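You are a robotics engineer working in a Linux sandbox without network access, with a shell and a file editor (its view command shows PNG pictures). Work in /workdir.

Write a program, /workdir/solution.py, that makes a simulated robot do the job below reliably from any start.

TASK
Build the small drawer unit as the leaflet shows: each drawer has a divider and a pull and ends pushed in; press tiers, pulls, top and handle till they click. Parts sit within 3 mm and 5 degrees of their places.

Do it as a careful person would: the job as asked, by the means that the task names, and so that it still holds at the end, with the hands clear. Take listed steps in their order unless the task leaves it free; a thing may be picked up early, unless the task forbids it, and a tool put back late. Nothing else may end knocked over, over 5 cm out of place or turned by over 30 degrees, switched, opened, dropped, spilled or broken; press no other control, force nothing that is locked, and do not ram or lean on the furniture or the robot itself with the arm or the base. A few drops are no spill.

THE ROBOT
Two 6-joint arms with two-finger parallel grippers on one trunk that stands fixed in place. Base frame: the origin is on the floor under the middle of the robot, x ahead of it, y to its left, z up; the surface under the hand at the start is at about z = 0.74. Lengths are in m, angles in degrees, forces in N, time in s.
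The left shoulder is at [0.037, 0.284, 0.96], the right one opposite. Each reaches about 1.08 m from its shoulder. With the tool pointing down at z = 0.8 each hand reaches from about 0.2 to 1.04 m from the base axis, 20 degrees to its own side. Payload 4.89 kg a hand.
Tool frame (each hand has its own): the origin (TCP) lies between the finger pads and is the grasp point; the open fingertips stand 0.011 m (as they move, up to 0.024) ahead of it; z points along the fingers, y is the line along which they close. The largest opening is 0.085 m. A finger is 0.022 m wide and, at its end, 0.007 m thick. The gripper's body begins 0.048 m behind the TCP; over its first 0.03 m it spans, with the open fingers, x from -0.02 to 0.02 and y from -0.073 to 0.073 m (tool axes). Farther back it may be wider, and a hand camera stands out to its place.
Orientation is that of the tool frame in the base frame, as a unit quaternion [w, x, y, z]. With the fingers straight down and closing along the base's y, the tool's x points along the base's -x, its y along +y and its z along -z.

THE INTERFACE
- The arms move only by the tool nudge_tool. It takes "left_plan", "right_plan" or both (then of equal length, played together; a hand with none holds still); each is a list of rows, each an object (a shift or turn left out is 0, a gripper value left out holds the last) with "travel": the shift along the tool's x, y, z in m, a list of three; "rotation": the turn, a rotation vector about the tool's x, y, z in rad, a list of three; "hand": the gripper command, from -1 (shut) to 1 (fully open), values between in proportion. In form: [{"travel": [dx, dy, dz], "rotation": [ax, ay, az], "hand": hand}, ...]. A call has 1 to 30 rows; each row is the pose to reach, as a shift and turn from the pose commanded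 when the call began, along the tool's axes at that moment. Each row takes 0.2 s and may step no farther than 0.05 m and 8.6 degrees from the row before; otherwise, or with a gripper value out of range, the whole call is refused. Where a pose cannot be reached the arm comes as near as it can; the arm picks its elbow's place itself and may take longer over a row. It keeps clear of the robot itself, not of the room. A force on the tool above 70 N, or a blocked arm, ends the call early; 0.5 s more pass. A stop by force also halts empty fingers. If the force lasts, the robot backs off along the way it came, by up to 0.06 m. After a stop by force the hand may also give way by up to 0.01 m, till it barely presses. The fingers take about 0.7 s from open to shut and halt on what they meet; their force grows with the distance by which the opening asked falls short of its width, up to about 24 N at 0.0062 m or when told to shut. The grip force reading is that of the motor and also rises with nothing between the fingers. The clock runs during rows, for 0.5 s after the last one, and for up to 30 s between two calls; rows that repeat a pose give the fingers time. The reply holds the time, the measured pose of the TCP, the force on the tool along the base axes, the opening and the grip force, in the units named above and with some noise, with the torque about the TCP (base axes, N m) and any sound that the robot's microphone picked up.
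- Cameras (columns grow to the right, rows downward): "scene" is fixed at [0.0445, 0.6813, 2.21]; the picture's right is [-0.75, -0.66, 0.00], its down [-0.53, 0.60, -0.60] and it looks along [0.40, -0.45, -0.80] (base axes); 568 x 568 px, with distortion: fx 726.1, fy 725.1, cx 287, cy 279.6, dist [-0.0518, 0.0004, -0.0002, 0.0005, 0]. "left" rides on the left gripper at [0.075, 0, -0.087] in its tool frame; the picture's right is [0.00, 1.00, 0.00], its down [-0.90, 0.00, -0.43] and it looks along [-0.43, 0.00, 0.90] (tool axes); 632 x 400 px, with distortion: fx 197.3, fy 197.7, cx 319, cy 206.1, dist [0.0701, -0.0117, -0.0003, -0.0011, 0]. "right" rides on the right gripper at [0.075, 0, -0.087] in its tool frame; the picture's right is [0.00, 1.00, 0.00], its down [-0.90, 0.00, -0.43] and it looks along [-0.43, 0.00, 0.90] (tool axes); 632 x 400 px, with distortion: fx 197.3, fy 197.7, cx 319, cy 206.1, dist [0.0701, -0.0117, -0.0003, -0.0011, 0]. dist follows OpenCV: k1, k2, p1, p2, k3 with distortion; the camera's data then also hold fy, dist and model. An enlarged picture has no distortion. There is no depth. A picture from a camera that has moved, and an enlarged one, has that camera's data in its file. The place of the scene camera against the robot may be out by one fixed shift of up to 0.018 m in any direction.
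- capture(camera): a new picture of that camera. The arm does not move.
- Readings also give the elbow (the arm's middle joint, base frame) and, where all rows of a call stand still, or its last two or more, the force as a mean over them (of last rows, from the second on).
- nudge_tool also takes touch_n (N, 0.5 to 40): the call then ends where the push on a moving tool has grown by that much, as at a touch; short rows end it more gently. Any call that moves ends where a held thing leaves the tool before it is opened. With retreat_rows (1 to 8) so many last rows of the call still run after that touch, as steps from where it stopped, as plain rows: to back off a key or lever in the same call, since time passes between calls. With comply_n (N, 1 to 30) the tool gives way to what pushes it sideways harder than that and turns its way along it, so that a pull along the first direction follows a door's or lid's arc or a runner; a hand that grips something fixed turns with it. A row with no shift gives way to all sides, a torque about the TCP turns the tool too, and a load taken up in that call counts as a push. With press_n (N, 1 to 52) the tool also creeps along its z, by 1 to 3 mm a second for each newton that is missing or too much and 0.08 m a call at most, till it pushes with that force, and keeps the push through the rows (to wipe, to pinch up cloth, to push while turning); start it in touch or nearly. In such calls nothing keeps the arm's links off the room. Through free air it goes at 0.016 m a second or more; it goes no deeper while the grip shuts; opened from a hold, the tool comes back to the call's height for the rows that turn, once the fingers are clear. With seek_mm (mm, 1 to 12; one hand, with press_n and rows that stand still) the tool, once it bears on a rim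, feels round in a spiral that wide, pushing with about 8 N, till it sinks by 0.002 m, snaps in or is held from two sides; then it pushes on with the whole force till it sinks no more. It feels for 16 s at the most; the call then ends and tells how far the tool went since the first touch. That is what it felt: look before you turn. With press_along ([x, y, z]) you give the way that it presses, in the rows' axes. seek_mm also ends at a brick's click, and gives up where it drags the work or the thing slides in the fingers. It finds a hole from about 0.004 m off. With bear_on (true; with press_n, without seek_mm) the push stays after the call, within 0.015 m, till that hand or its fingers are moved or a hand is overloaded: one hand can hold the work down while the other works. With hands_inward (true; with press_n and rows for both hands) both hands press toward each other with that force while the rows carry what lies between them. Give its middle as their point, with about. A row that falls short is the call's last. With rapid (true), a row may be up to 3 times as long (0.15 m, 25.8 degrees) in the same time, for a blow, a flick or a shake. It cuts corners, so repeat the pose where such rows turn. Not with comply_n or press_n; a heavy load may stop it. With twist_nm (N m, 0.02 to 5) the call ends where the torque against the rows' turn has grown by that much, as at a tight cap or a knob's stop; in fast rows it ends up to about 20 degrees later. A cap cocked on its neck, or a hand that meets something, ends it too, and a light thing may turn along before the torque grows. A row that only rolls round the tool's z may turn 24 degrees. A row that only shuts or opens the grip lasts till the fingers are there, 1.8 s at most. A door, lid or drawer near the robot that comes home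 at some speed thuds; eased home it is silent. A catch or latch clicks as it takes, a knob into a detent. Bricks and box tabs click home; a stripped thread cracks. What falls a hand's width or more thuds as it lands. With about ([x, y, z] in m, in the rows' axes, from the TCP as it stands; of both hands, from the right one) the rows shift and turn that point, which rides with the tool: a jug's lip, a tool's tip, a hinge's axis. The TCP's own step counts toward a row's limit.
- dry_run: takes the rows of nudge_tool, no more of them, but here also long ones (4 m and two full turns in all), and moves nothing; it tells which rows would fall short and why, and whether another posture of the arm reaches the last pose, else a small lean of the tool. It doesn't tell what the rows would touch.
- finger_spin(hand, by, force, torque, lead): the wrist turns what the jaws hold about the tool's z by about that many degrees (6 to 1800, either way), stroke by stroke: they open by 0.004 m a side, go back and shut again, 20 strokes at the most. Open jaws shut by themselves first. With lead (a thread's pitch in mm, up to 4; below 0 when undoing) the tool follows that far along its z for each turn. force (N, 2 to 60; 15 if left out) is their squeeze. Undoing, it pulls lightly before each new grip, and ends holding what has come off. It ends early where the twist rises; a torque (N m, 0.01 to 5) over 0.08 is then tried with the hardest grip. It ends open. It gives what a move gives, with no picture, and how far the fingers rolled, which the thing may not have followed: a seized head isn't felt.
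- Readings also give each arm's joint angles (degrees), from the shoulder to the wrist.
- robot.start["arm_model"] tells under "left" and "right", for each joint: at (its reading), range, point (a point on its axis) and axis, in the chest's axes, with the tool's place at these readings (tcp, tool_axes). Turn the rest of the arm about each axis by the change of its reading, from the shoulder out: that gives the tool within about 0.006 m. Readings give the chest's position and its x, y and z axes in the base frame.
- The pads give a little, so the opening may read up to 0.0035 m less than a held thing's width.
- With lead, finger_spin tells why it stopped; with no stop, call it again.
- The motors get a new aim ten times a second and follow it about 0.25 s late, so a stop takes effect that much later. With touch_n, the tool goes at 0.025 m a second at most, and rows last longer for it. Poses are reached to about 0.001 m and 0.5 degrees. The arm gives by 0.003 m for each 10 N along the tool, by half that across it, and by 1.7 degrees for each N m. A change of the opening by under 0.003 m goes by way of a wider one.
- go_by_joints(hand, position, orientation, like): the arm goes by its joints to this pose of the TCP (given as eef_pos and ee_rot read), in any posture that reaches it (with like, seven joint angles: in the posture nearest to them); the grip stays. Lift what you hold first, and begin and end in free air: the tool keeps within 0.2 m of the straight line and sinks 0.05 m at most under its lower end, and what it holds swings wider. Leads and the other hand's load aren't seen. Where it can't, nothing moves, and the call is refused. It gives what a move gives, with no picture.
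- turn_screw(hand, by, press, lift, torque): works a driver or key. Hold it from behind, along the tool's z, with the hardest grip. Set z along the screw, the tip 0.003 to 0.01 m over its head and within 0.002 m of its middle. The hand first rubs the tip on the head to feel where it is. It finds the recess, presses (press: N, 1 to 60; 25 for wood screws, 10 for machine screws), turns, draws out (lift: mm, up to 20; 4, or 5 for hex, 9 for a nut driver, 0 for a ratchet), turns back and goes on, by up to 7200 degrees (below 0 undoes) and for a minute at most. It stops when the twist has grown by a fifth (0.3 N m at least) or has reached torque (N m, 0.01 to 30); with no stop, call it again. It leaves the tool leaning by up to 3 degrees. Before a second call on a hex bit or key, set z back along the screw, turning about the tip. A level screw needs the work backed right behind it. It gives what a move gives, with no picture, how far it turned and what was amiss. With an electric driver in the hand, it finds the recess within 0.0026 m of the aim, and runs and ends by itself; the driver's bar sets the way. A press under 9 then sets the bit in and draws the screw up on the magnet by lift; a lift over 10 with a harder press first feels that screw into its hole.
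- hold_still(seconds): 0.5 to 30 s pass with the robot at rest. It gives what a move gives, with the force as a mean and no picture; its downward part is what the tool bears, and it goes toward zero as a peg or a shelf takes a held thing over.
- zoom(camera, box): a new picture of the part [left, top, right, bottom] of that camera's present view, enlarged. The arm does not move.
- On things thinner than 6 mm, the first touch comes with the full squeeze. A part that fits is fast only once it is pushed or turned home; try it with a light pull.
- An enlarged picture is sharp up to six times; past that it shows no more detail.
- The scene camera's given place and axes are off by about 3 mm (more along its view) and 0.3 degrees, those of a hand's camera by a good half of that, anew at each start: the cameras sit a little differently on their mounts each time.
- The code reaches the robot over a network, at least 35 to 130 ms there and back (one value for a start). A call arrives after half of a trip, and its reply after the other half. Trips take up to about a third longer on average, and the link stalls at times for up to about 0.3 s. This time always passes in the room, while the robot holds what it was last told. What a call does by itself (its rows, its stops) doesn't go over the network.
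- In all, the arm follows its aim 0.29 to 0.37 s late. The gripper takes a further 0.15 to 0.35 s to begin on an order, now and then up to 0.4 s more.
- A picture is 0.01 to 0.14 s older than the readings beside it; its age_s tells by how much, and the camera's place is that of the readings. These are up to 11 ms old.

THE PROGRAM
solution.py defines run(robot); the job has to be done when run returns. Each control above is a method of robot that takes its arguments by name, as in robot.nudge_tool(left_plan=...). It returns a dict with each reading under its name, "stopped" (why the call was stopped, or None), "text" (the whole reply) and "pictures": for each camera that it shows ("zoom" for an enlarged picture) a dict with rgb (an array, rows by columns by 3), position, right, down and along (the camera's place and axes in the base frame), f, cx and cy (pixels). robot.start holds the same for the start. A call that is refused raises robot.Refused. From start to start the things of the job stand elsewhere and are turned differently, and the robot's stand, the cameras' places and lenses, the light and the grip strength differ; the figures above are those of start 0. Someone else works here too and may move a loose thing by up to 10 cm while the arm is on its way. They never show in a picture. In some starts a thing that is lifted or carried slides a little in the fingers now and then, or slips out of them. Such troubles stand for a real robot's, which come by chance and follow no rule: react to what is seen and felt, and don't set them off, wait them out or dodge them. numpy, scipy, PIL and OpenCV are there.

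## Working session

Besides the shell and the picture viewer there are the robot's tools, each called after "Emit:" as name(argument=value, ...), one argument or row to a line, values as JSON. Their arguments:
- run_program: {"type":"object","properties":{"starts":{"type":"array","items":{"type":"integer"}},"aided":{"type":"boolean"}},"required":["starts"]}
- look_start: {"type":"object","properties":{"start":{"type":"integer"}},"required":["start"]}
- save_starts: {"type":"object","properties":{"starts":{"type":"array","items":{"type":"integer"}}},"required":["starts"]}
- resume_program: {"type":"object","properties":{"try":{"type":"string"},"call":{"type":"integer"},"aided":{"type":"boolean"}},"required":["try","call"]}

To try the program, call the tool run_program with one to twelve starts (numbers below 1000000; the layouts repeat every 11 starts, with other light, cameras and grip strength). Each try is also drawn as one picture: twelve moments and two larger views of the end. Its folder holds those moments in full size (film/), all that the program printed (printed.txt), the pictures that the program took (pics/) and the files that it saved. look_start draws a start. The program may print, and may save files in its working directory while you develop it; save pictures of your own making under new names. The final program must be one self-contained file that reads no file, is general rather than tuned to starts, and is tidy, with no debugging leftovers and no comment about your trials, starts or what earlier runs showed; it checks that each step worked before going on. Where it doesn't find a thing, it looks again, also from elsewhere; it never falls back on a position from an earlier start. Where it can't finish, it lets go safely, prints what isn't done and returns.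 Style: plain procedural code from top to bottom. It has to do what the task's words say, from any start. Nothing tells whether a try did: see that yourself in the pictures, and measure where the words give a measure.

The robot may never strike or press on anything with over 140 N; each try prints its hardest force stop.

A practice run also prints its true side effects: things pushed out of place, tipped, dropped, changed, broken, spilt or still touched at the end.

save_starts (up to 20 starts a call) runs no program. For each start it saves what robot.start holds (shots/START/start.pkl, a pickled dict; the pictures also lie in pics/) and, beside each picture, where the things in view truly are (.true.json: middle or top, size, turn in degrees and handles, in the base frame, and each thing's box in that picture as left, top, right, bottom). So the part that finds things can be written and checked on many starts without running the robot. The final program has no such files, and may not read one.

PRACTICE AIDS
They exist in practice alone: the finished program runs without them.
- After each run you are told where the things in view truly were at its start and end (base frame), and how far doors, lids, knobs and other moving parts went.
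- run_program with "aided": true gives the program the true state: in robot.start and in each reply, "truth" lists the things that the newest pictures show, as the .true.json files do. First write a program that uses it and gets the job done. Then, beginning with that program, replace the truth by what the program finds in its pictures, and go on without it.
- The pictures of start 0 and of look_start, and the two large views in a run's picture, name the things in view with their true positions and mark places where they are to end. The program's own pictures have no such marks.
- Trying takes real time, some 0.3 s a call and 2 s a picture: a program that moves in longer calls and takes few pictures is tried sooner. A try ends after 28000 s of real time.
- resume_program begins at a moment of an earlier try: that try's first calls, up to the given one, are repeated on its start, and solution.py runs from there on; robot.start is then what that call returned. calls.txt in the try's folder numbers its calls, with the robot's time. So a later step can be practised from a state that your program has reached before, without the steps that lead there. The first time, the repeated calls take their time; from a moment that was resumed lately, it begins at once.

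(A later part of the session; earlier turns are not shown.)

Emit:
run_program(
  starts=[49,40,46,43,39,41,42,45],
  aided=true,
)

```text
start 49: the program ran to its end; ended at 1295 s after 589 calls; force stops 0; side effects: none; picture: runs/031_start49/film.png
truly, at the start (base frame, m): grey tier middle [0.701, -0.099, 0.765], turned -75.0 degrees; frosted drawer middle [0.689, -0.264, 0.758], turned -91.0 degrees; drawer divider middle [0.84, 0.255, 0.761], turned -109.0 degrees; frosted drawer middle [0.73, -0.409, 0.758], turned -93.0 degrees; drawer divider middle [0.874, 0.244, 0.761], turned -109.0 degrees; frosted drawer middle [0.922, -0.136, 0.758], turned -104.0 degrees; drawer divider middle [0.907, 0.232, 0.761], turned -109.0 degrees; purple tier middle [0.702, 0.262, 0.765], turned 124.0 degrees; yellow tier middle [0.711, 0.077, 0.765], turned -88.0 degrees; top tray middle [0.917, 0.053, 0.748], turned 27.0 degrees; carry handle middle [0.942, 0.22, 0.767], turned -109.0 degrees; drawer pull middle [0.857, -0.347, 0.749], turned -113.0 degrees; drawer pull middle [0.986, -0.263, 0.749], turned 68.0 degrees; drawer pull middle [0.897, -0.282, 0.749], turned -148.0 degrees; boxwood sprig middle [0.667, 0.387, 0.771], turned -90.0 degrees; boxwood sprig middle [0.721, 0.387, 0.771], turned -90.0 degrees
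truly, at the end (base frame, m): grey tier middle [0.744, -0.058, 0.765], turned -90.0 degrees; frosted drawer middle [0.742, -0.058, 0.761], turned -90.0 degrees; drawer divider middle [0.705, 0.242, 0.755], turned -57.0 degrees; frosted drawer middle [0.742, -0.058, 0.805], turned -89.0 degrees; drawer divider middle [0.754, -0.058, 0.761], turned 90.0 degrees; frosted drawer middle [0.922, -0.136, 0.758], turned -104.0 degrees; drawer divider middle [0.87, 0.043, 0.741], turned -57.0 degrees; purple tier middle [0.744, -0.058, 0.809], turned -90.0 degrees; yellow tier middle [0.711, 0.077, 0.765], turned -88.0 degrees; top tray middle [0.735, -0.24, 0.748], turned 0.0 degrees; carry handle middle [0.941, 0.221, 0.767], turned -109.0 degrees; drawer pull middle [0.673, -0.058, 0.77], turned -90.0 degrees; drawer pull middle [0.986, -0.263, 0.749], turned 68.0 degrees; drawer pull middle [0.673, -0.058, 0.814], turned -90.0 degrees; boxwood sprig middle [0.667, 0.387, 0.771], turned -90.0 degrees; yellow grass sprig middle [0.667, 0.453, 0.771], turned -90.0 degrees
Trouble: drill
Trouble: drill
Trouble: drill
Trouble: the right hand was stopped on its way: stopped in row 2 (right hand): the held thing left 
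Trouble: drill
Trouble: drill
Trouble: the fingers did not close on the divider 3
Trouble: the divider 3 is not where it was
Trouble: the fingers did not close on the divider 3
Trouble: the divider 3 has been moved
Trouble: the divider 3 has been moved
Not done: divider, yellow tier, drawer, pull, divider, top tray, handle, pushing the drawe

start 40: the program ran to its end; ended at 1399 s after 660 calls; force stops 0; side effects: none; picture: runs/031_start40/film.png
truly, at the start (base frame, m): grey tier middle [0.868, -0.141, 0.765], turned -90.0 degrees; frosted drawer middle [0.702, -0.116, 0.758], turned 92.0 degrees; drawer divider middle [0.866, 0.197, 0.761], turned -75.0 degrees; frosted drawer middle [0.699, -0.423, 0.758], turned -100.0 degrees; drawer divider middle [0.9, 0.206, 0.761], turned -75.0 degrees; frosted drawer middle [0.872, -0.3, 0.758], turned 84.0 degrees; drawer divider middle [0.934, 0.215, 0.761], turned -75.0 degrees; purple tier middle [0.709, 0.198, 0.765], turned -94.0 degrees; yellow tier middle [0.728, 0.04, 0.765], turned -86.0 degrees; top tray middle [0.908, 0.035, 0.748], turned 32.0 degrees; carry handle middle [0.969, 0.225, 0.767], turned -75.0 degrees; drawer pull middle [0.921, -0.388, 0.749], turned -170.0 degrees; drawer pull middle [0.715, -0.331, 0.749], turned -167.0 degrees; drawer pull middle [1.001, -0.216, 0.749], turned -104.0 degrees; boxwood sprig middle [0.667, 0.387, 0.771], turned -90.0 degrees; boxwood sprig middle [0.721, 0.387, 0.771], turned -90.0 degrees
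truly, at the end (base frame, m): grey tier middle [0.745, 0.011, 0.765], turned -89.0 degrees; frosted drawer middle [0.744, 0.011, 0.805], turned -89.0 degrees; drawer divider middle [0.755, 0.011, 0.761], turned -89.0 degrees; frosted drawer middle [0.743, 0.011, 0.761], turned -89.0 degrees; drawer divider middle [0.843, 0.27, 0.755], turned 0.0 degrees; frosted drawer middle [0.872, -0.3, 0.758], turned 84.0 degrees; drawer divider middle [0.825, 0.135, 0.755], turned -30.0 degrees; purple tier middle [0.745, 0.011, 0.809], turned -89.0 degrees; yellow tier middle [0.691, -0.241, 0.765], turned -90.0 degrees; top tray middle [0.908, 0.035, 0.748], turned 32.0 degrees; carry handle middle [0.969, 0.225, 0.767], turned -75.0 degrees; drawer pull middle [0.674, 0.01, 0.814], turned -90.0 degrees; drawer pull middle [0.673, 0.01, 0.77], turned -89.0 degrees; drawer pull middle [1.001, -0.216, 0.749], turned -104.0 degrees; boxwood sprig middle [0.667, 0.387, 0.771], turned -90.0 degrees; yellow grass sprig middle [0.667, 0.453, 0.771], turned -90.0 degrees
Trouble: drill
Trouble: drill
Trouble: drill
Trouble: drill
Trouble: the fingers don't get at the divider 2
Trouble: the fingers don't get at the divider 2
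Trouble: the fingers don't get at the divider 2
Trouble: the fingers don't get at the divider 2
Trouble: the fingers don't get at the divider 2
Trouble: the fingers don't get at the divider 3
Trouble: the right hand was stopped on its way: the arm fell short
Trouble: the fingers don't get at the divider 3
Trouble: the fingers don't get at the divider 3
Not done: divider, yellow tier, drawer, pull, divider, top tray, handle, pushing the drawe

start 46: the program ran to its end; ended at 1630 s after 796 calls; force stops 0; side effects: none; picture: runs/031_start46/film.png
truly, at the start (base frame, m): grey tier middle [0.803, -0.102, 0.765], turned 172.0 degrees; frosted drawer middle [0.752, -0.294, 0.758], turned 40.0 degrees; drawer divider middle [0.868, 0.234, 0.761], turned -83.0 degrees; frosted drawer middle [0.752, -0.448, 0.758], turned -74.0 degrees; drawer divider middle [0.903, 0.238, 0.761], turned -83.0 degrees; frosted drawer middle [0.964, -0.106, 0.758], turned 113.0 degrees; drawer divider middle [0.937, 0.242, 0.761], turned -83.0 degrees; purple tier middle [0.748, 0.268, 0.765], turned -168.0 degrees; yellow tier middle [0.778, 0.097, 0.765], turned -86.0 degrees; top tray middle [0.989, 0.061, 0.748], turned -100.0 degrees; carry handle middle [0.974, 0.247, 0.767], turned -83.0 degrees; drawer pull middle [0.879, -0.226, 0.749], turned 53.0 degrees; drawer pull middle [0.96, -0.258, 0.749], turned 125.0 degrees; drawer pull middle [0.866, -0.311, 0.749], turned 149.0 degrees; boxwood sprig middle [0.717, 0.387, 0.771], turned -90.0 degrees; boxwood sprig middle [0.771, 0.387, 0.771], turned -90.0 degrees
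truly, at the end (base frame, m): grey tier middle [0.796, -0.041, 0.765], turned -91.0 degrees; frosted drawer middle [0.794, -0.04, 0.805], turned -91.0 degrees; drawer divider middle [0.806, -0.04, 0.805], turned -91.0 degrees; frosted drawer middle [0.795, -0.04, 0.761], turned -90.0 degrees; drawer divider middle [0.807, -0.04, 0.761], turned 90.0 degrees; frosted drawer middle [0.795, -0.04, 0.849], turned -90.0 degrees; drawer divider middle [0.807, -0.04, 0.849], turned -90.0 degrees; purple tier middle [0.796, -0.041, 0.809], turned -91.0 degrees; yellow tier middle [0.796, -0.041, 0.853], turned -91.0 degrees; top tray middle [0.796, -0.041, 0.881], turned -91.0 degrees; carry handle middle [0.78, 0.06, 0.76], turned -180.0 degrees; drawer pull middle [0.724, -0.039, 0.814], turned -90.0 degrees; drawer pull middle [0.725, -0.04, 0.859], turned -90.0 degrees; drawer pull middle [0.725, -0.04, 0.77], turned -91.0 degrees; boxwood sprig middle [0.717, 0.387, 0.771], turned -90.0 degrees; yellow grass sprig middle [0.717, 0.453, 0.771], turned -90.0 degrees
Trouble: the fingers did not close on the drawer 1
Trouble: drill
Trouble: drill
Trouble: drill
Trouble: drill
Trouble: the right hand was stopped on its way: stopped in row 17 (right hand): the held thing left
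Trouble: the pull 1 sits badly in the fingers
Trouble: drill
Trouble: no divider is to be seen
Trouble: drill
Trouble: drill
Trouble: no handle is to be seen
Trouble: the fingers don't get at the handle
Trouble: the fingers don't get at the handle
Trouble: need at least one array to concatenate
Trouble: the fingers don't get at the handle
Not done: handle, pushing the drawers in

start 43: the program ran to its end; ended at 598 s after 272 calls; force stops 0; side effects: none; picture: runs/031_start43/film.png
truly, at the start (base frame, m): grey tier middle [0.866, -0.099, 0.765], turned -98.0 degrees; frosted drawer middle [0.69, -0.251, 0.758], turned -84.0 degrees; drawer divider middle [0.83, 0.212, 0.761], turned -95.0 degrees; frosted drawer middle [0.745, -0.392, 0.758], turned -168.0 degrees; drawer divider middle [0.865, 0.209, 0.761], turned -95.0 degrees; frosted drawer middle [0.903, -0.292, 0.758], turned 147.0 degrees; drawer divider middle [0.9, 0.206, 0.761], turned -95.0 degrees; purple tier middle [0.7, 0.127, 0.765], turned 111.0 degrees; yellow tier middle [0.69, -0.045, 0.765], turned 83.0 degrees; top tray middle [0.873, 0.062, 0.748], turned -95.0 degrees; carry handle middle [0.937, 0.203, 0.767], turned -95.0 degrees; drawer pull middle [0.693, -0.159, 0.749], turned 168.0 degrees; drawer pull middle [0.93, -0.433, 0.749], turned 172.0 degrees; drawer pull middle [1.024, -0.471, 0.749], turned -156.0 degrees; boxwood sprig middle [0.667, 0.387, 0.771], turned -90.0 degrees; boxwood sprig middle [0.721, 0.387, 0.771], turned -90.0 degrees
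truly, at the end (base frame, m): grey tier middle [0.722, -0.041, 0.765], turned -90.0 degrees; frosted drawer middle [0.72, -0.04, 0.761], turned -91.0 degrees; drawer divider middle [0.856, -0.014, 0.741], turned -1.0 degrees; frosted drawer middle [0.745, -0.392, 0.758], turned -168.0 degrees; drawer divider middle [0.78, -0.166, 0.755], turned 180.0 degrees; frosted drawer middle [0.903, -0.292, 0.758], turned 147.0 degrees; drawer divider middle [0.87, -0.104, 0.755], turned -3.0 degrees; purple tier middle [0.7, 0.127, 0.765], turned 111.0 degrees; yellow tier middle [0.705, 0.286, 0.765], turned 90.0 degrees; top tray middle [0.873, 0.062, 0.748], turned -95.0 degrees; carry handle middle [0.937, 0.203, 0.767], turned -95.0 degrees; drawer pull middle [0.693, -0.159, 0.749], turned 168.0 degrees; drawer pull middle [0.65, -0.039, 0.77], turned -90.0 degrees; boxwood sprig middle [0.667, 0.387, 0.771], turned -90.0 degrees; yellow grass sprig middle [0.667, 0.453, 0.771], turned -90.0 degrees; boxwood sprig middle [0.721, 0.387, 0.771], turned -90.0 degrees
Trouble: drill
Trouble: drill
Trouble: drill
Trouble: drill
Trouble: drill
Trouble: need at least one array to concatenate
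Not done: divider, purple tier, drawer, pull, divider, yellow tier, drawer, pull, divider,

start 39: the program ran to its end; ended at 1459 s after 638 calls; force stops 0; side effects: none; picture: runs/031_start39/film.png
truly, at the start (base frame, m): grey tier middle [0.883, -0.127, 0.765], turned -99.0 degrees; frosted drawer middle [0.708, -0.289, 0.758], turned -81.0 degrees; drawer divider middle [0.838, 0.203, 0.761], turned -80.0 degrees; frosted drawer middle [0.851, -0.435, 0.758], turned 81.0 degrees; drawer divider middle [0.873, 0.209, 0.761], turned -80.0 degrees; frosted drawer middle [0.923, -0.285, 0.758], turned -93.0 degrees; drawer divider middle [0.907, 0.215, 0.761], turned -80.0 degrees; purple tier middle [0.715, 0.07, 0.765], turned 73.0 degrees; yellow tier middle [0.702, -0.115, 0.765], turned 61.0 degrees; top tray middle [0.953, 0.031, 0.748], turned -95.0 degrees; carry handle middle [0.944, 0.221, 0.767], turned -80.0 degrees; drawer pull middle [0.996, -0.368, 0.749], turned 169.0 degrees; drawer pull middle [0.722, -0.445, 0.749], turned -28.0 degrees; drawer pull middle [0.661, -0.384, 0.749], turned 141.0 degrees; boxwood sprig middle [0.667, 0.387, 0.771], turned -90.0 degrees; boxwood sprig middle [0.721, 0.387, 0.771], turned -90.0 degrees
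truly, at the end (base frame, m): grey tier middle [0.745, 0.036, 0.765], turned -90.0 degrees; frosted drawer middle [0.744, 0.036, 0.805], turned -90.0 degrees; drawer divider middle [0.756, 0.036, 0.805], turned -90.0 degrees; frosted drawer middle [0.744, 0.036, 0.849], turned -90.0 degrees; drawer divider middle [0.84, 0.015, 0.755], turned -90.0 degrees; frosted drawer middle [0.743, 0.037, 0.761], turned -90.0 degrees; drawer divider middle [0.755, 0.037, 0.761], turned 90.0 degrees; purple tier middle [0.745, 0.036, 0.809], turned -90.0 degrees; yellow tier middle [0.745, 0.036, 0.853], turned -90.0 degrees; top tray middle [0.953, 0.031, 0.748], turned -95.0 degrees; carry handle middle [0.944, 0.221, 0.767], turned -80.0 degrees; drawer pull middle [0.674, 0.036, 0.859], turned -90.0 degrees; drawer pull middle [0.674, 0.036, 0.814], turned -91.0 degrees; drawer pull middle [0.673, 0.036, 0.77], turned -89.0 degrees; boxwood sprig middle [0.667, 0.387, 0.771], turned -90.0 degrees; yellow grass sprig middle [0.667, 0.453, 0.771], turned -90.0 degrees
Trouble: drill
Trouble: drill
Trouble: drill
Trouble: drill
Trouble: the fingers did not close on the divider 2
Trouble: the right hand was stopped on its way: stopped in row 6 (right hand): the held thing left 
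Trouble: drill
Trouble: the fingers don't get at the divider 3
Trouble: the fingers don't get at the divider 3
Trouble: the fingers don't get at the divider 3
Trouble: the fingers don't get at the divider 3
Trouble: the fingers don't get at the divider 3
Trouble: the fingers don't get at the divider 3
Not done: divider, top tray, handle, pushing the drawers in

start 41: the program ran to its end; ended at 708 s after 344 calls; force stops 0; side effects: none; picture: runs/031_start41/film.png
truly, at the start (base frame, m): grey tier middle [0.896, -0.17, 0.765], turned -91.0 degrees; frosted drawer middle [0.737, -0.243, 0.758], turned 80.0 degrees; drawer divider middle [0.865, 0.135, 0.761], turned -99.0 degrees; frosted drawer middle [0.713, -0.485, 0.758], turned 174.0 degrees; drawer divider middle [0.9, 0.13, 0.761], turned -99.0 degrees; frosted drawer middle [0.952, -0.324, 0.758], turned 8.0 degrees; drawer divider middle [0.934, 0.124, 0.761], turned -99.0 degrees; purple tier middle [0.742, 0.206, 0.765], turned 113.0 degrees; yellow tier middle [0.754, -0.026, 0.765], turned 80.0 degrees; top tray middle [1.015, -0.015, 0.748], turned -5.0 degrees; carry handle middle [0.971, 0.119, 0.767], turned -99.0 degrees; drawer pull middle [0.875, -0.47, 0.749], turned 69.0 degrees; drawer pull middle [0.886, -0.524, 0.749], turned -125.0 degrees; drawer pull middle [0.85, -0.368, 0.749], turned 53.0 degrees; thumb nut middle [0.717, 0.57, 0.75], turned -180.0 degrees; yellow grass sprig middle [0.717, 0.403, 0.771], turned -90.0 degrees
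truly, at the end (base frame, m): grey tier middle [0.796, 0.0, 0.765], turned -90.0 degrees; frosted drawer middle [0.794, 0.0, 0.805], turned -90.0 degrees; frosted drawer middle [0.793, -0.001, 0.761], turned -90.0 degrees; drawer divider middle [0.78, 0.12, 0.755], turned -150.0 degrees; frosted drawer middle [0.952, -0.324, 0.758], turned 8.0 degrees; drawer divider middle [0.935, 0.124, 0.761], turned -98.0 degrees; purple tier middle [0.796, 0.0, 0.809], turned -90.0 degrees; yellow tier middle [0.99, -0.465, 0.765], turned 90.0 degrees; top tray middle [1.015, -0.015, 0.748], turned -5.0 degrees; carry handle middle [0.972, 0.119, 0.767], turned -98.0 degrees; drawer pull middle [0.724, 0.0, 0.814], turned -90.0 degrees; drawer pull middle [0.724, -0.001, 0.77], turned -90.0 degrees; drawer pull middle [0.85, -0.368, 0.749], turned 53.0 degrees; beech parts holder middle [0.92, 0.127, 0.748], turned -98.0 degrees; yellow grass sprig middle [0.825, 0.337, 0.771], turned -90.0 degrees; yellow grass sprig middle [0.879, 0.337, 0.771], turned -90.0 degrees
Trouble: drill
Trouble: the divider 1 is not where it was
Trouble: drill
Trouble: the left hand was stopped on its way: the arm fell short
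Trouble: drill
Trouble: the left hand was stopped on its way: the arm fell short
Trouble: the left hand was stopped on its way: the arm fell short
Trouble: the left hand was stopped on its way: the arm fell short
Trouble: the left hand was stopped on its way: the arm fell short
Trouble: the left hand was stopped on its way: the arm fell short
Trouble: the left hand was stopped on its way: the arm fell short
Not done: divider, yellow tier, drawer, pull, divider, top tray, handle, pushing the drawe

start 42: the program ran to its end; ended at 2296 s after 1012 calls; force stops 0; side effects: none; picture: runs/031_start42/film.png
truly, at the start (base frame, m): grey tier middle [0.873, -0.124, 0.765], turned -85.0 degrees; frosted drawer middle [0.668, -0.256, 0.758], turned 174.0 degrees; drawer divider middle [0.81, 0.227, 0.761], turned -79.0 degrees; frosted drawer middle [0.775, -0.413, 0.758], turned -114.0 degrees; drawer divider middle [0.844, 0.233, 0.761], turned -79.0 degrees; frosted drawer middle [0.947, -0.266, 0.758], turned -93.0 degrees; drawer divider middle [0.879, 0.24, 0.761], turned -79.0 degrees; purple tier middle [0.678, 0.179, 0.765], turned 26.0 degrees; yellow tier middle [0.688, -0.097, 0.765], turned 4.0 degrees; top tray middle [0.867, 0.05, 0.748], turned -151.0 degrees; carry handle middle [0.924, 0.238, 0.776], turned -100.0 degrees; drawer pull middle [1.123, -0.372, 0.749], turned 34.0 degrees; drawer pull middle [0.972, -0.399, 0.749], turned 47.0 degrees; drawer pull middle [0.844, -0.3, 0.749], turned -72.0 degrees; boxwood sprig middle [0.667, 0.387, 0.771], turned -90.0 degrees; boxwood sprig middle [0.721, 0.387, 0.771], turned -90.0 degrees
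truly, at the end (base frame, m): grey tier middle [0.737, -0.049, 0.765], turned -92.0 degrees; frosted drawer middle [0.736, -0.049, 0.849], turned -92.0 degrees; drawer divider middle [0.747, -0.049, 0.761], turned -92.0 degrees; frosted drawer middle [0.736, -0.048, 0.805], turned -92.0 degrees; drawer divider middle [0.748, -0.048, 0.805], turned -92.0 degrees; frosted drawer middle [0.736, -0.049, 0.761], turned -92.0 degrees; drawer divider middle [0.748, -0.05, 0.849], turned 88.0 degrees; purple tier middle [0.737, -0.049, 0.809], turned -92.0 degrees; yellow tier middle [0.737, -0.049, 0.853], turned -92.0 degrees; top tray middle [0.737, -0.049, 0.881], turned -92.0 degrees; carry handle middle [0.737, -0.049, 0.897], turned -92.0 degrees; drawer pull middle [0.666, -0.047, 0.859], turned -92.0 degrees; drawer pull middle [0.666, -0.046, 0.814], turned -92.0 degrees; drawer pull middle [0.666, -0.046, 0.77], turned -91.0 degrees; boxwood sprig middle [0.667, 0.387, 0.771], turned -90.0 degrees; yellow grass sprig middle [0.667, 0.453, 0.771], turned -90.0 degrees
Trouble: drill
Trouble: drill
Trouble: the right hand was stopped on its way: the arm fell short
Trouble: drill
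Trouble: drill
Trouble: drill
Trouble: no divider is to be seen
Trouble: the right hand was stopped on its way: the arm fell short
Trouble: the right hand was stopped on its way: the arm fell short
Trouble: drill
Trouble: no divider is to be seen
Trouble: drill
Done.

start 45: the program ran to its end; ended at 1535 s after 689 calls; force stops 0; side effects: none; picture: runs/031_start45/film.png
truly, at the start (base frame, m): grey tier middle [0.909, -0.115, 0.765], turned -79.0 degrees; frosted drawer middle [0.718, -0.18, 0.758], turned -161.0 degrees; drawer divider middle [0.855, 0.232, 0.761], turned -76.0 degrees; frosted drawer middle [0.71, -0.41, 0.758], turned 78.0 degrees; drawer divider middle [0.889, 0.24, 0.761], turned -76.0 degrees; frosted drawer middle [0.934, -0.249, 0.758], turned -87.0 degrees; drawer divider middle [0.923, 0.249, 0.761], turned -76.0 degrees; purple tier middle [0.719, 0.232, 0.765], turned -52.0 degrees; yellow tier middle [0.711, 0.026, 0.765], turned -32.0 degrees; top tray middle [0.908, 0.062, 0.748], turned 25.0 degrees; carry handle middle [0.959, 0.257, 0.767], turned -76.0 degrees; drawer pull middle [0.923, -0.393, 0.749], turned 91.0 degrees; drawer pull middle [0.863, -0.435, 0.749], turned 165.0 degrees; drawer pull middle [0.991, -0.393, 0.749], turned -9.0 degrees; boxwood sprig middle [0.667, 0.387, 0.771], turned -90.0 degrees; boxwood sprig middle [0.721, 0.387, 0.771], turned -90.0 degrees
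truly, at the end (base frame, m): grey tier middle [0.746, -0.016, 0.765], turned -91.0 degrees; frosted drawer middle [0.745, -0.016, 0.849], turned -90.0 degrees; drawer divider middle [0.757, -0.016, 0.849], turned -90.0 degrees; frosted drawer middle [0.745, -0.016, 0.805], turned -91.0 degrees; drawer divider middle [0.757, -0.016, 0.761], turned -90.0 degrees; frosted drawer middle [0.745, -0.015, 0.761], turned -91.0 degrees; drawer divider middle [0.756, -0.016, 0.805], turned 89.0 degrees; purple tier middle [0.746, -0.016, 0.809], turned -91.0 degrees; yellow tier middle [0.746, -0.016, 0.853], turned -91.0 degrees; top tray middle [0.746, -0.016, 0.881], turned 89.0 degrees; carry handle middle [0.746, -0.016, 0.897], turned -91.0 degrees; drawer pull middle [0.675, -0.016, 0.814], turned -90.0 degrees; drawer pull middle [0.675, -0.015, 0.77], turned -90.0 degrees; drawer pull middle [0.675, -0.015, 0.859], turned -91.0 degrees; boxwood sprig middle [0.667, 0.387, 0.771], turned -90.0 degrees; yellow grass sprig middle [0.667, 0.453, 0.771], turned -90.0 degrees
Trouble: drill
Trouble: drill
Trouble: drill
Trouble: drill
Trouble: drill
Trouble: drill
Trouble: drill
Done.
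```

```bash
cd /workdir && python tmp/sum.py 031 2>&1 | grep -E "^##|divider|handle|take_stock" | cut -c1-190 | grep -v "e0.[0-9]* c0.[0-9]*  ok" | head -150
```

```text
## 031_start39 == end real 1539
@0 take_stock None n0   lost[]
@78 divider [divider 3 l t0 w2.9] n1 e0.92 c0.83  !DROP divider 3 [840.0, 120.0, 740.5, 0.0, 0.0, -30.0] !Trouble: drill
@88 take_stock None n0 e0.57 c0.37  lost['divider 3']
@118 divider [divider 1 l t0 w2.9] n1 e0.85 c0.78  !DROP divider 1 [810.0, 135.0, 740.5, 0.0, 0.0, 0.0] !Trouble: drill
@128 take_stock None n0 e0.62 c0.77  lost['divider 1']
@150 divider [divider 2 l t5 w2.9] n1 e0.83 c0.94  !DROP divider 2 [840.0, 15.0, 740.5, -0.0, -0.0, -90.0] !Trouble: drill
@160 take_stock None n0 e0.73 c0.79  lost['divider 2']
@183 divider [divider 1 l t0 w30] n1 e0.72 c0.61 
@199 divider n1   #201STOP:stopped in row 12 (right hand): the held thing left the tool; the commanded pose is n !LAID divider 1 [864.7, -171.8, 771.6, 37.18, 17.79, 29.75] !Trouble: drill
@203 take_stock None n0 e0.73 c0.78  lost['divider 1']
@225 divider [divider 2 l t15 w30] n1 e0.87 c0.49  !Trouble: the fingers did not close on the divider 2
@231 take_stock None n0 e0.78 c0.80  lost['divider 2']
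@256 divider [purple tier l t0 w3] n1 e0.66 c0.65  down[705, 285]
@269 divider [divider 1 r t0 w30] n1 e0.73 c0.73 
@353 divider [yellow tier r t0 w3] n0 e0.87 c0.96  down[720, -135] #359STOP:stopped in row 6 (right hand): the held thing left the tool; the commanded pose is no !Trouble: the right hand was
@359 take_stock None n0 e0.74 c0.96  lost['yellow tier']
@382 divider [yellow tier r t0 w3] n1 e0.81 c0.92  down[720, -165]
@394 divider n1 e0.87 c0.67 
@408 divider n1 e0.81 c0.73 
@422 divider n1 e0.81 c0.65 
@436 divider [divider 2 l t0 w30] n1 e0.70 c0.53 
@452 divider n1   !LAID divider 2 [734.0, 212.7, 753.9, -56.08, -46.98, 107.33] !Trouble: drill
@456 take_stock None n0 e0.78 c0.67  lost['divider 2']
@479 divider [divider 2 l t0 w30] n1 e0.80 c0.59 
@496 divider n1 e0.63 c0.61  off[-0.4, 1.2, -0.3, 1.68, -0.48, -0.03]
@566 divider n0   !Trouble: the fingers don't get at the divider 3
@566 take_stock None n0   lost[]
@580 divider n0   !Trouble: the fingers don't get at the divider 3
@580 take_stock None n0   lost[]
@594 divider n0   !Trouble: the fingers don't get at the divider 3
@594 take_stock None n0   lost[]
@608 divider n0   !Trouble: the fingers don't get at the divider 3
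@608 take_stock None n0   lost[]
@622 divider n0   !Trouble: the fingers don't get at the divider 3
@622 take_stock None n0   lost[]
@636 divider n0   !Trouble: the fingers don't get at the divider 3 !Not done: divider, top tray, handle, pushing the drawers in
## 031_start40 == end real 1645
@0 take_stock None n0   lost[]
@78 divider [divider 1 l t0 w2.9] n1 e0.77 c0.82  !DROP divider 1 [840.0, 150.0, 739.1, 0.0, 0.0, -60.0] !Trouble: drill
@87 take_stock None n0 e0.43 c0.77  lost['divider 1']
@117 divider [divider 2 l t0 w2.9] n1 e0.83 c0.83  !DROP divider 2 [840.0, 270.0, 739.1, 0.0, 0.0, 0.0] !Trouble: drill
@126 take_stock None n0 e0.40 c0.60  lost['divider 1', 'divider 2']
@181 divider [divider 1 l t2 w2.9] n1 e0.79 c0.62  !LAID divider 1 [809.2, 164.8, 738.5, 1.2, -1.08, -59.49] !Trouble: drill
@190 take_stock None n0 e0.69 c0.69  lost['divider 1']
@212 divider [divider 1 l t1 w2.9] n3 e0.54 c0.62  SLID[-3.2, 0.1, -0.4, 0.36, -0.77, -0.21] SLID[-0.2, -0.1, 1.9, -0.35, 2.99, 0.01] ok
@292 divider [divider 3 l t10 w2.9] n1 e0.78 c0.87  !DROP divider 3 [825.0, 135.0, 739.1, 0.0, 0.0, -30.0] !Trouble: drill
@301 take_stock None n0 e0.43 c0.62  lost['divider 3']
@347 divider n0   !Trouble: the fingers don't get at the divider 2
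@347 take_stock None n0 e0.30 c0.60  lost['divider 3']
@393 divider n0   !Trouble: the fingers don't get at the divider 2
@393 take_stock None n0 e0.33 c0.35  lost['divider 3']
@439 divider n0   !Trouble: the fingers don't get at the divider 2
@439 take_stock None n0   lost[]
@453 divider n1 e0.52 c0.75 
@465 divider n0   !Trouble: the fingers don't get at the divider 2
@465 take_stock None n0 e0.77 c0.76  lost['divider 2']
@487 divider n0   !Trouble: the fingers don't get at the divider 2
@487 take_stock None n0 e0.31 c0.25  lost['divider 2']
@535 divider n0   !Trouble: the fingers don't get at the divider 3
@535 take_stock None n0 e0.41 c0.25  lost['divider 2'] !Trouble: the right hand was stopped on its way: the arm fell short
@566 take_stock None n0 e0.26 c0.71  lost['divider 2']
@612 divider n0   !Trouble: the fingers don't get at the divider 3
@612 take_stock None n0 e0.38 c0.24  lost['divider 2']
@658 divider n0   !Trouble: the fingers don't get at the divider 3 !Not done: divider, yellow tier, drawer, pull, divider, top tray, handle, pushing the drawers in
## 031_start41 == end real 796
@0 take_stock None n0   lost[]
@82 divider [divider 1 l t0 w2.9] n1 e0.82 c0.81  !DROP divider 1 [810.0, -90.0, 738.3, 0.0, 0.0, 180.0] !Trouble: drill
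@92 take_stock None n0 e0.59 c0.72  lost['divider 1']
@123 divider [divider 1 r t0 w2.9] n0 e0.88 c0.28  !Trouble: the divider 1 is not where it was
@125 take_stock None n0 e0.76 c0.84  lost['divider 1']
@147 divider [divider 1 r t5 w2.9] n1 e0.77 c0.41  !LAID divider 1 [883.9, -181.0, 738.8, -0.07, 1.45, -179.92] !Trouble: drill
@157 take_stock None n0 e0.44 c0.80  lost['divider 1'] !Trouble: the left hand was stopped on its way: the arm fell short
@180 take_stock None n0 e0.50 c0.46  lost['divider 1']
@210 divider [divider 1 r t5 w2.9] n1 e0.63 c0.63  off[0.3, -1.7, 0.3, -2.36, 0.2, -0.1]
@280 divider [divider 2 l t0 w2.9] n1 e0.79 c0.82  !DROP divider 2 [780.0, 120.0, 738.3, -0.0, -0.0, -150.0] !Trouble: drill
@290 take_stock None n0 e0.38 c0.27  lost['divider 2']
@337 divider [divider 3 l t20 w2.9] n0   !Trouble: the left hand was stopped on its way: the arm fell short
@338 take_stock None n0   !Trouble: the left hand was stopped on its way: the arm fell short
@339 take_stock None n0   !Trouble: the left hand was stopped on its way: the arm fell short
@340 take_stock None n0   !Trouble: the left hand was stopped on its way: the arm fell short
@341 take_stock None n0   !Trouble: the left hand was stopped on its way: the arm fell short !Trouble: the left hand was stopped on its way: the arm fell short !Not done: divider, yellow tie
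## 031_start42 == end real 2407
@0 take_stock None n0   lost[]
@78 divider [divider 3 l t0 w2.9] n1 e0.91 c0.85  !DROP divider 3 [705.0, 75.0, 739.5, 0.0, 0.0, 0.0] !Trouble: drill
@88 take_stock None n0 e0.26 c0.76  lost['divider 3']
@137 divider [divider 2 l t0 w2.9] n1 e0.89 c0.87  !DROP divider 2 [900.0, 165.0, 739.5, -0.0, -0.0, -150.0] !Trouble: drill
@146 take_stock None n0 e0.27 c0.41  lost['divider 2', 'divider 3'] !Trouble: the right hand was stopped on its way: the arm fell short
@207 take_stock None n0 e0.47 c0.16  lost['divider 3']
@254 divider [divider 1 l t0 w2.9] n1 e0.87 c0.86  !DROP divider 1 [780.0, 180.0, 739.5, 0.0, 0.0, -60.0] !Trouble: drill
@263 take_stock None n0 e0.46 c0.37  lost['divider 1', 'divider 3']
@318 divider [divider 3 l t1 w2.9] n1 e0.82 c0.54  !LAID divider 3 [749.7, 238.6, 739.8, -0.69, -0.83, 120.0] !Trouble: drill
@328 take_stock None n0 e0.34 c0.21  lost['divider 1', 'divider 3']
@384 divider [divider 3 l t5 w2.9] n3 e0.68 c0.59  off[0.4, 0.7, 0.0, 1.97, -0.16, -0.1]
@461 divider [divider 2 l t1 w2.9] n1 e0.82 c0.57  !LAID divider 2 [704.4, 192.4, 740.2, 0.78, -1.09, -149.84] !Trouble: drill
@471 take_stock None n0 e0.30 c0.44  lost['divider 1', 'divider 2']
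@550 divider n0   !Trouble: no divider is to be seen
@550 take_stock None n0 e0.27 c0.25  lost['divider 1', 'divider 2'] !Trouble: the right hand was stopped on its way: the arm fell short
@604 take_stock None n0 e0.34 c0.19  lost['divider 1', 'divider 2'] !Trouble: the right hand was stopped on its way: the arm fell short
@660 take_stock None n0 e0.38 c0.21  lost['divider 1', 'divider 2']
@717 divider [divider 1 r t5 w2.9] n1 e0.88 c0.54  !LAID divider 1 [826.0, -224.1, 740.0, -0.25, 3.38, 179.53] !Trouble: drill
@727 take_stock None n0 e0.40 c0.21  lost['divider 1', 'divider 2']
@781 divider [divider 2 l t1 w2.9] n1 e0.69 c0.62  off[0.3, 0.9, -0.2, 2.02, -0.09, 0.19]
@880 divider n0   !Trouble: no divider is to be seen
@880 take_stock None n0 e0.75 c0.71  lost['divider 1']
@902 divider [divider 1 r t0 w2.9] n1 e0.62 c0.55  off[-0.7, 0.9, 0.3, 1.51, 0.12, -0.03]
@941 handle [handle l t0 w71.4] n1 e0.68 c0.85  !DROP handle [840.0, 135.0, 739.5, 0.0, 0.0, 60.0] !Trouble: drill
@950 take_stock None n0 e0.73 c0.77  lost['handle']
@972 handle [handle l t1 w71.4] n1 e0.61 c0.52  snap off[-0.6, 0.6, 1.2, 0.12, 0.34, 0.54] out[1.1, 0.3, 1.1]
## 031_start43 == end real 679
@0 take_stock None n0   lost[]
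@77 divider [divider 1 l t0 w2.9] n1 e0.81 c0.79  !DROP divider 1 [855.0, -15.0, 740.1, 0.0, 0.0, 0.0] !Trouble: drill
@87 take_stock None n0 e0.43 c0.28  lost['divider 1']
@134 divider [divider 3 l t0 w2.9] n1 e0.90 c0.84  !DROP divider 3 [855.0, -30.0, 740.1, 0.0, 0.0, 0.0] !Trouble: drill
@143 take_stock None n0 e0.71 c0.65  lost['divider 1', 'divider 3']
@173 divider [divider 2 l t0 w2.9] n1 e0.85 c0.95  !DROP divider 2 [855.0, 150.0, 740.1, 0.0, 0.0, 180.0] !Trouble: drill
@182 take_stock None n0 e0.75 c0.72  lost['divider 2']
@205 divider [divider 2 l t5 w2.9] n1 e0.83 c0.62  !LAID divider 2 [780.3, -166.2, 739.5, -1.23, 0.07, -0.63] !Trouble: drill
@215 take_stock None n0 e0.50 c0.35  lost['divider 2']
@245 divider [divider 1 r t1 w2.9] n1 e0.58 c0.63  !LAID divider 1 [871.6, -104.2, 739.6, -0.53, -1.77, 177.01] !Trouble: drill
@254 take_stock None n0 e0.00 c0.00  lost['divider 1'] !Trouble: need at least one array to concatenate !Not done: divider, purple tier, drawer, pull, divider, yellow tier, drawer, pull, div
## 031_start45 == end real 1662
@0 take_stock None n0   lost[]
@80 divider [divider 2 l t0 w2.9] n1 e0.84 c0.81  !DROP divider 2 [780.0, 90.0, 739.7, 0.0, 0.0, -30.0] !Trouble: drill
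@90 take_stock None n0 e0.46 c0.53  lost['divider 2']
@137 divider [divider 1 l t0 w2.9] n1 e0.83 c0.75  !DROP divider 1 [810.0, 120.0, 739.7, -0.0, -0.0, -120.0] !Trouble: drill
@148 take_stock None n0 e0.74 c0.70  lost['divider 1', 'divider 2']
@179 divider [divider 3 l t0 w2.9] n1 e0.90 c0.75  !DROP divider 3 [825.0, 165.0, 739.7, 0.0, 0.0, -60.0] !Trouble: drill
@188 take_stock None n0 e0.72 c0.72  lost['divider 2', 'divider 3']
@218 divider [top tray r t25 w3] n1 e0.64 c0.91  down[885, -255]
@230 divider [divider 1 l t0 w30] n1 e0.60 c0.64 
@247 divider n1   !LAID divider 1 [847.2, -126.1, 746.1, -26.8, 61.15, -138.29] !Trouble: drill
@251 take_stock None n0 e0.72 c0.76  lost['divider 1']
@273 divider [divider 1 r t0 w30] n1 e0.69 c0.64 
@355 divider [divider 2 l t0 w30] n1 e0.73 c0.57  SLID[1.2, -0.1, -1.3, -0.19, -2.76, -0.12]
@372 divider n1   !LAID divider 2 [715.4, 156.2, 776.0, 52.34, -40.31, -36.98] !Trouble: drill
@376 take_stock None n0 e0.79 c0.65  lost['divider 2']
@400 divider [divider 2 l t0 w30] n1 e0.62 c0.80 
@417 divider n5 e0.55 c0.69  SLID[-2.8, 0.1, 0.5, 0.2, -0.49, 0.18] SLID[-3.0, 0.1, 0.7, 0.22, 0.85, 0.0] SLID[-3.2, 0.1, 0.7, 0.21, 1.12, 0.03] off[0.2, -0.5, 0.4, -1.82, -0.07, 0.12]
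@515 divider [divider 3 l t0 w30] n1 e0.66 c0.66  SLID[2.7, 0.0, 0.1, 0.12, 0.0, -0.02]
@532 divider n1   !LAID divider 3 [722.2, 174.6, 751.7, 38.86, -11.69, 19.55] !Trouble: drill
@537 take_stock None n0 e0.76 c0.73  lost['divider 3']
@561 divider [divider 3 l t0 w30] n1 e0.71 c0.68 
@577 divider n1 e0.58 c0.70  off[0.3, 2.1, -0.3, 3.45, 0.41, 0.09]
@612 handle [handle l t10 w71.4] n1 e0.77 c0.84  !DROP handle [855.0, 75.0, 739.7, 0.0, 0.0, 120.0] !Trouble: drill
@622 take_stock None n0 e0.36 c0.14  lost['handle']
@660 handle [handle l t9 w71.4] n1 e0.62 c0.62  SLID[1.3, 0.0, 0.1, 0.08, -2.03, 0.03] snap ok out[0.6, 0.6, 0.7] !Done.
## 031_start46 == end real 1795
@0 take_stock None n0   lost[]
@38 take_stock None n0   lost[]
```

```bash
cd /workdir && for s in 41 42 40; do echo "## $s"; grep -n -B3 -A5 "PRINT Trouble: .*fell short" runs/031_start$s/log.txt | cut -c1-230 | head -42; done
```

```text
## 41
311-<< fit_freely ([0.44, 0.8, 150.84], [786.5, -55.5, 759.6], [-0.0, 0.27, -0.96], 'gap', 0.5, True)
312-<< recognise None
313-#180 t362.3 l[28] [590.3, -99.2, 1055.4] F[0.4, -0.7, 1.1] o14.2   
314:PRINT Trouble: the left hand was stopped on its way: the arm fell short
315-  File "solution.py", line 1494, in hunt
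316-                          ~~~~~~~~~~~^^^^^^^^^^^^
317-    travel(hand, tool)
318-  File "solution.py", line 1018, in travel
319-
--
562->> advance divider
563->> pick_up ('divider 3', 'left', 'tilt', 20, 'w', 2.9, [-8.0, 0.0, 40.0], 3.4)
564-#338 t697.9 l[6] [853.2, 165.3, 922.0] F[-0.6, -0.5, -0.3] o14.2   
565:PRINT Trouble: the left hand was stopped on its way: the arm fell short
566-    ~~~~~~~^^^^^^^^^^^^
567-    r=f(*a,**k)
568-    travel(hand, lifted(part, thought, thought @ grasp["tool"]), grasp["opening"])
569-  File "solution.py", line 1018, in travel
570-
571-== state 338 recover real 789
572->> take_stock None
573-#339 t699.3 l[22] [851.1, 166.3, 1009.3] F[0.2, 0.0, 0.9] o14.2   
574:PRINT Trouble: the left hand was stopped on its way: the arm fell short
575-  File "solution.py", line 2133, in take_stock
576-    ~~~~~~~~~~^^
577-    travel(hand, resting_tool(hand))
578-  File "solution.py", line 1018, in travel
579-
580-== state 339 recover real 790
581->> take_stock None
582-#340 t700.3 l[20] [851.0, 166.4, 1009.0] F[1.0, -1.0, -0.7] o14.2   
583:PRINT Trouble: the left hand was stopped on its way: the arm fell short
584-  File "solution.py", line 2133, in take_stock
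585-    ~~~~~~~~~~^^
586-    travel(hand, resting_tool(hand))
587-  File "solution.py", line 1018, in travel
588-
589-== state 340 recover real 791
590->> take_stock None
591-#341 t701.4 l[20] [851.0, 166.4, 1009.0] F[0.2, 0.3, 0.2] o14.2   
592:PRINT Trouble: the left hand was stopped on its way: the arm fell short
593-  File "solution.py", line 2133, in take_stock
## 42
324-#203 t475.2 r[13] [666.9, -82.5, 906.7] F[-0.5, -0.5, 0.4] o35.4   
325-#205 t479.6 r[15] [483.9, -32.2, 907.4] F[0.3, -0.1, -0.2] o35.4   
326-#207 t482.3 r[12] [462.5, 59.8, 876.0] F[0.3, -0.1, 0.7] o35.4   
327:PRINT Trouble: the right hand was stopped on its way: the arm fell short
328-  File "solution.py", line 1494, in hunt
329-                          ~~~~~~~~~~~^^^^^^^^^^^^
330-    travel(hand, tool)
331-  File "solution.py", line 1018, in travel
332-
--
939-#600 t1376.8 r[7] [532.4, -86.8, 906.2] F[1.2, 0.3, 0.0] o35.3   
940-#602 t1381.6 r[16] [444.9, 118.6, 851.9] F[0.4, 1.6, -0.8] o35.3   
941-#604 t1383.8 r[10] [475.4, 109.8, 875.1] F[-0.2, 0.0, 0.0] o35.3   
942:PRINT Trouble: the right hand was stopped on its way: the arm fell short
943-  File "solution.py", line 1494, in hunt
944-                          ~~~~~~~~~~~^^^^^^^^^^^^
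945-    travel(hand, tool)
946-  File "solution.py", line 1018, in travel
947-
--
1022-<< fit_freely ([0.47, 0.94, 198.77], [562.8, -213.1, 784.9], [-0.88, 0.43, 0.2], 'gap', 4.9, True)
1023-<< recognise None
1024-#660 t1521.1 r[11] [541.1, 74.8, 908.6] F[0.8, 0.8, -0.2] o35.3   
1025:PRINT Trouble: the right hand was stopped on its way: the arm fell short
1026-  File "solution.py", line 1494, in hunt
1027-                          ~~~~~~~~~~~^^^^^^^^^^^^
1028-    travel(hand, tool)
1029-  File "solution.py", line 1018, in travel
1030-
## 40
1175-<< fit_freely ([0.42, 0.78, 181.03], [1151.9, 475.1, 741.9], [-0.0, 1.0, -0.09], 'gap', 0.0, True)
1176-<< recognise None
1177-#566 t1168.7 r[17] [583.0, 108.3, 952.6] F[-0.5, -0.1, 0.9] o35.1   
1178:PRINT Trouble: the right hand was stopped on its way: the arm fell short
1179-  File "solution.py", line 1494, in hunt
1180-                          ~~~~~~~~~~~^^^^^^^^^^^^
1181-    travel(hand, tool)
1182-  File "solution.py", line 1018, in travel
1183-
```

```bash
cd /workdir && sed -n 535,600p runs/031_start41/log.txt | grep -E "^#|>>|<<" | cut -c1-200; sed -n 336,346p runs/031_start41/calls.txt | cut -c1-400; for s in 43 46; do grep -A6 "need at least" runs/031_start$s/log.txt | cut -c1-200; grep -B12 "PRINT Trouble: need at least" runs/031_start$s/log.txt | cut -c1-200; done
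```

```text
<< fit_freely ([0.64, 0.41, 185.2], [856.2, 5.1, 807.9], [0.0, -0.0, -1.0], 'gap', -1.3, True)
<< fit_freely  likeness 0.31
<< recognise None
#321 t659.6 l[5] [615.3, -10.8, 934.0] F[-0.8, 0.4, 0.2] o14.2   
#323 t662.3 r[8] [780.1, -60.9, 976.6] F[-0.2, 0.1, 1.3] o35.5   
#325 t667.1 r[18] [599.3, -400.8, 1057.3] F[0.4, 0.8, -0.8] o35.5   
#326 t670.8 l[15] [750.3, 124.4, 933.1] F[0.0, -0.1, -0.5] o14.2   
#328 t674.7 r[13] [661.8, -162.7, 878.5] F[-0.5, -0.1, 0.2] o35.5   
>> recognise ([750.0, -10.0, 783.0], [([806.0, -1.0, 761.0], -90.0, 0)])
<< likely_spots [[835.0, 45.0, 790.0], [825.0, -55.0, 783.0], [760.0, 40.0, 811.0], [750.0, -30.0, 825.0]]
<< fit_freely ([0.54, 0.52, 203.87], [780.2, 29.4, 829.3], [-0.0, 0.94, -0.35], 'gap', 1.4, True)
<< fit_freely  likeness 0.25
<< recognise None
#330 t682.4 l[7] [704.5, 171.4, 940.4] F[0.0, -1.1, -0.6] o14.2   
#332 t685.8 l[11] [836.9, 171.5, 939.9] F[0.6, 0.2, 0.3] o14.2   
#334 t689.0 r[10] [720.8, 24.6, 982.7] F[0.3, -0.5, -0.9] o35.5   
#336 t692.5 r[12] [615.3, 144.8, 886.1] F[0.5, -0.5, -0.9] o35.5   
>> recognise ([770.0, 55.0, 790.0], [([806.0, -1.0, 761.0], -90.0, 0), ([780.0, 120.0, 755.0], -150.0, 0)])
<< likely_spots [[830.0, -40.0, 804.0], [835.0, 50.0, 783.0], [770.0, -65.0, 769.0], [770.0, 45.0, 783.0]]
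<< fit_freely ([0.77, 0.27, 159.19], [797.6, 47.2, 760.0], [0.07, 0.36, 0.93], 'gap', -1.4, True)
<< recognise None
<< hunt None
>> advance divider
>> pick_up ('divider 3', 'left', 'tilt', 20, 'w', 2.9, [-8.0, 0.0, 40.0], 3.4)
#338 t697.9 l[6] [853.2, 165.3, 922.0] F[-0.6, -0.5, -0.3] o14.2   
>> take_stock None
#339 t699.3 l[22] [851.1, 166.3, 1009.3] F[0.2, 0.0, 0.9] o14.2   
>> take_stock None
#340 t700.3 l[20] [851.0, 166.4, 1009.0] F[1.0, -1.0, -0.7] o14.2   
>> take_stock None
#341 t701.4 l[20] [851.0, 166.4, 1009.0] F[0.2, 0.3, 0.2] o14.2   
>> take_stock None
#342 t702.4 l[20] [851.0, 166.4, 1009.0] F[0.3, -0.5, -0.4] o14.2   
336 692.5 s nudge_tool
337 692.5 s zoom
338 697.9 s nudge_tool
339 699.3 s nudge_tool
340 700.3 s nudge_tool
341 701.4 s nudge_tool
342 702.4 s nudge_tool
343 703.4 s nudge_tool
344 707.5 s nudge_tool
PRINT Trouble: need at least one array to concatenate
    _wrap('fit_freely',None,lambda r,p,pics,poses:([round(r[1][k],2) for k in('edges','colour','gain')],r1(carry(r[0],p['shape']['middle']),1000),r1(r[0][2,:3],1,2),'gap',r1(gap_to_all(carry(r[0],p['s
  File "solution.py", line 2230, in fit
                                    ~~~~~~~~~^^^^^
    return _nx.concatenate(arrs, 1, dtype=dtype, casting=casting)

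#271 t596.0 l[11] [599.8, 401.8, 1061.5] F[-0.5, 0.1, 0.5] o13.9   
  best rack 1 q0.80
  best divider 2 1 q0.30
  best divider 3 1 q0.27
  best handle 1 q0.59
<< survey [('grey tier', [721.0, -41.0, 740.0, -90]), ('yellow tier', [705.0, 286.0, 740.0, 90]), ('purple tier', [700.0, 127.0, 740.0, 111]), ('top tray', [873.0, 62.0, 740.0, 85]), ('drawer 1', [744
== state 270 hunt divider 1 real 672
>> hunt divider 1
<< likely_spots [[1105.0, 465.0, 757.0], [670.0, -50.0, 743.0], [820.0, 500.0, 785.0], [595.0, -220.0, 757.0]]
== state 270 recognise divider 1 real 673
>> recognise ([1105.0, 465.0, 757.0], [])
<< likely_spots [[1105.0, 465.0, 757.0], [670.0, -50.0, 743.0], [820.0, 500.0, 785.0], [595.0, -220.0, 757.0]]
  fit38 divider 1 [] e0.00 c0.00 [] [0.0, 0.0, 0.0, 0.0, 0.0, 0.0]
PRINT Trouble: need at least one array to concatenate
PRINT Trouble: need at least one array to concatenate
    _wrap('fit_freely',None,lambda r,p,pics,poses:([round(r[1][k],2) for k in('edges','colour','gain')],r1(carry(r[0],p['shape']['middle']),1000),r1(r[0][2,:3],1,2),'gap',r1(gap_to_all(carry(r[0],p['s
  File "solution.py", line 2230, in fit
                                    ~~~~~~~~~^^^^^
    return _nx.concatenate(arrs, 1, dtype=dtype, casting=casting)

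== state 772 recover real 1737
#769 t1577.3 l[1] [980.1, 355.3, 970.6] F[0.2, -0.0, 0.2] o82.6   
#771 t1578.4 l[1] [980.1, 355.3, 970.6] F[0.0, -0.2, -0.1] o82.6   
== state 772 recognise handle real 1730
>> recognise ([1170.0, 465.0, 750.0], [])
<< likely_spots [[1150.0, 465.0, 757.0], [1090.0, 450.0, 778.0], [1105.0, 510.0, 862.0], [1210.0, 450.0, 757.0]]
  fit136 handle ['l', 'l', 'l', 'l'] e0.49 c0.94 [179, 180, 181, 181] [0.0, 0.0, 0.0, -0.0, 0.0, -0.0]
<< fit_freely ([0.49, 0.94, 357.41], [1111.7, 468.9, 762.1], [0.05, 0.24, -0.97], 'gap', -0.1, True)
<< recognise None
== state 772 recognise handle real 1736
>> recognise ([1105.0, 455.0, 785.0], [])
<< likely_spots [[1155.0, 465.0, 757.0], [1095.0, 450.0, 792.0], [790.0, -115.0, 841.0], [1055.0, 500.0, 792.0]]
  fit137 handle [] e0.00 c0.00 [] [0.0, 0.0, 0.0, 0.0, 0.0, 0.0]
PRINT Trouble: need at least one array to concatenate
```

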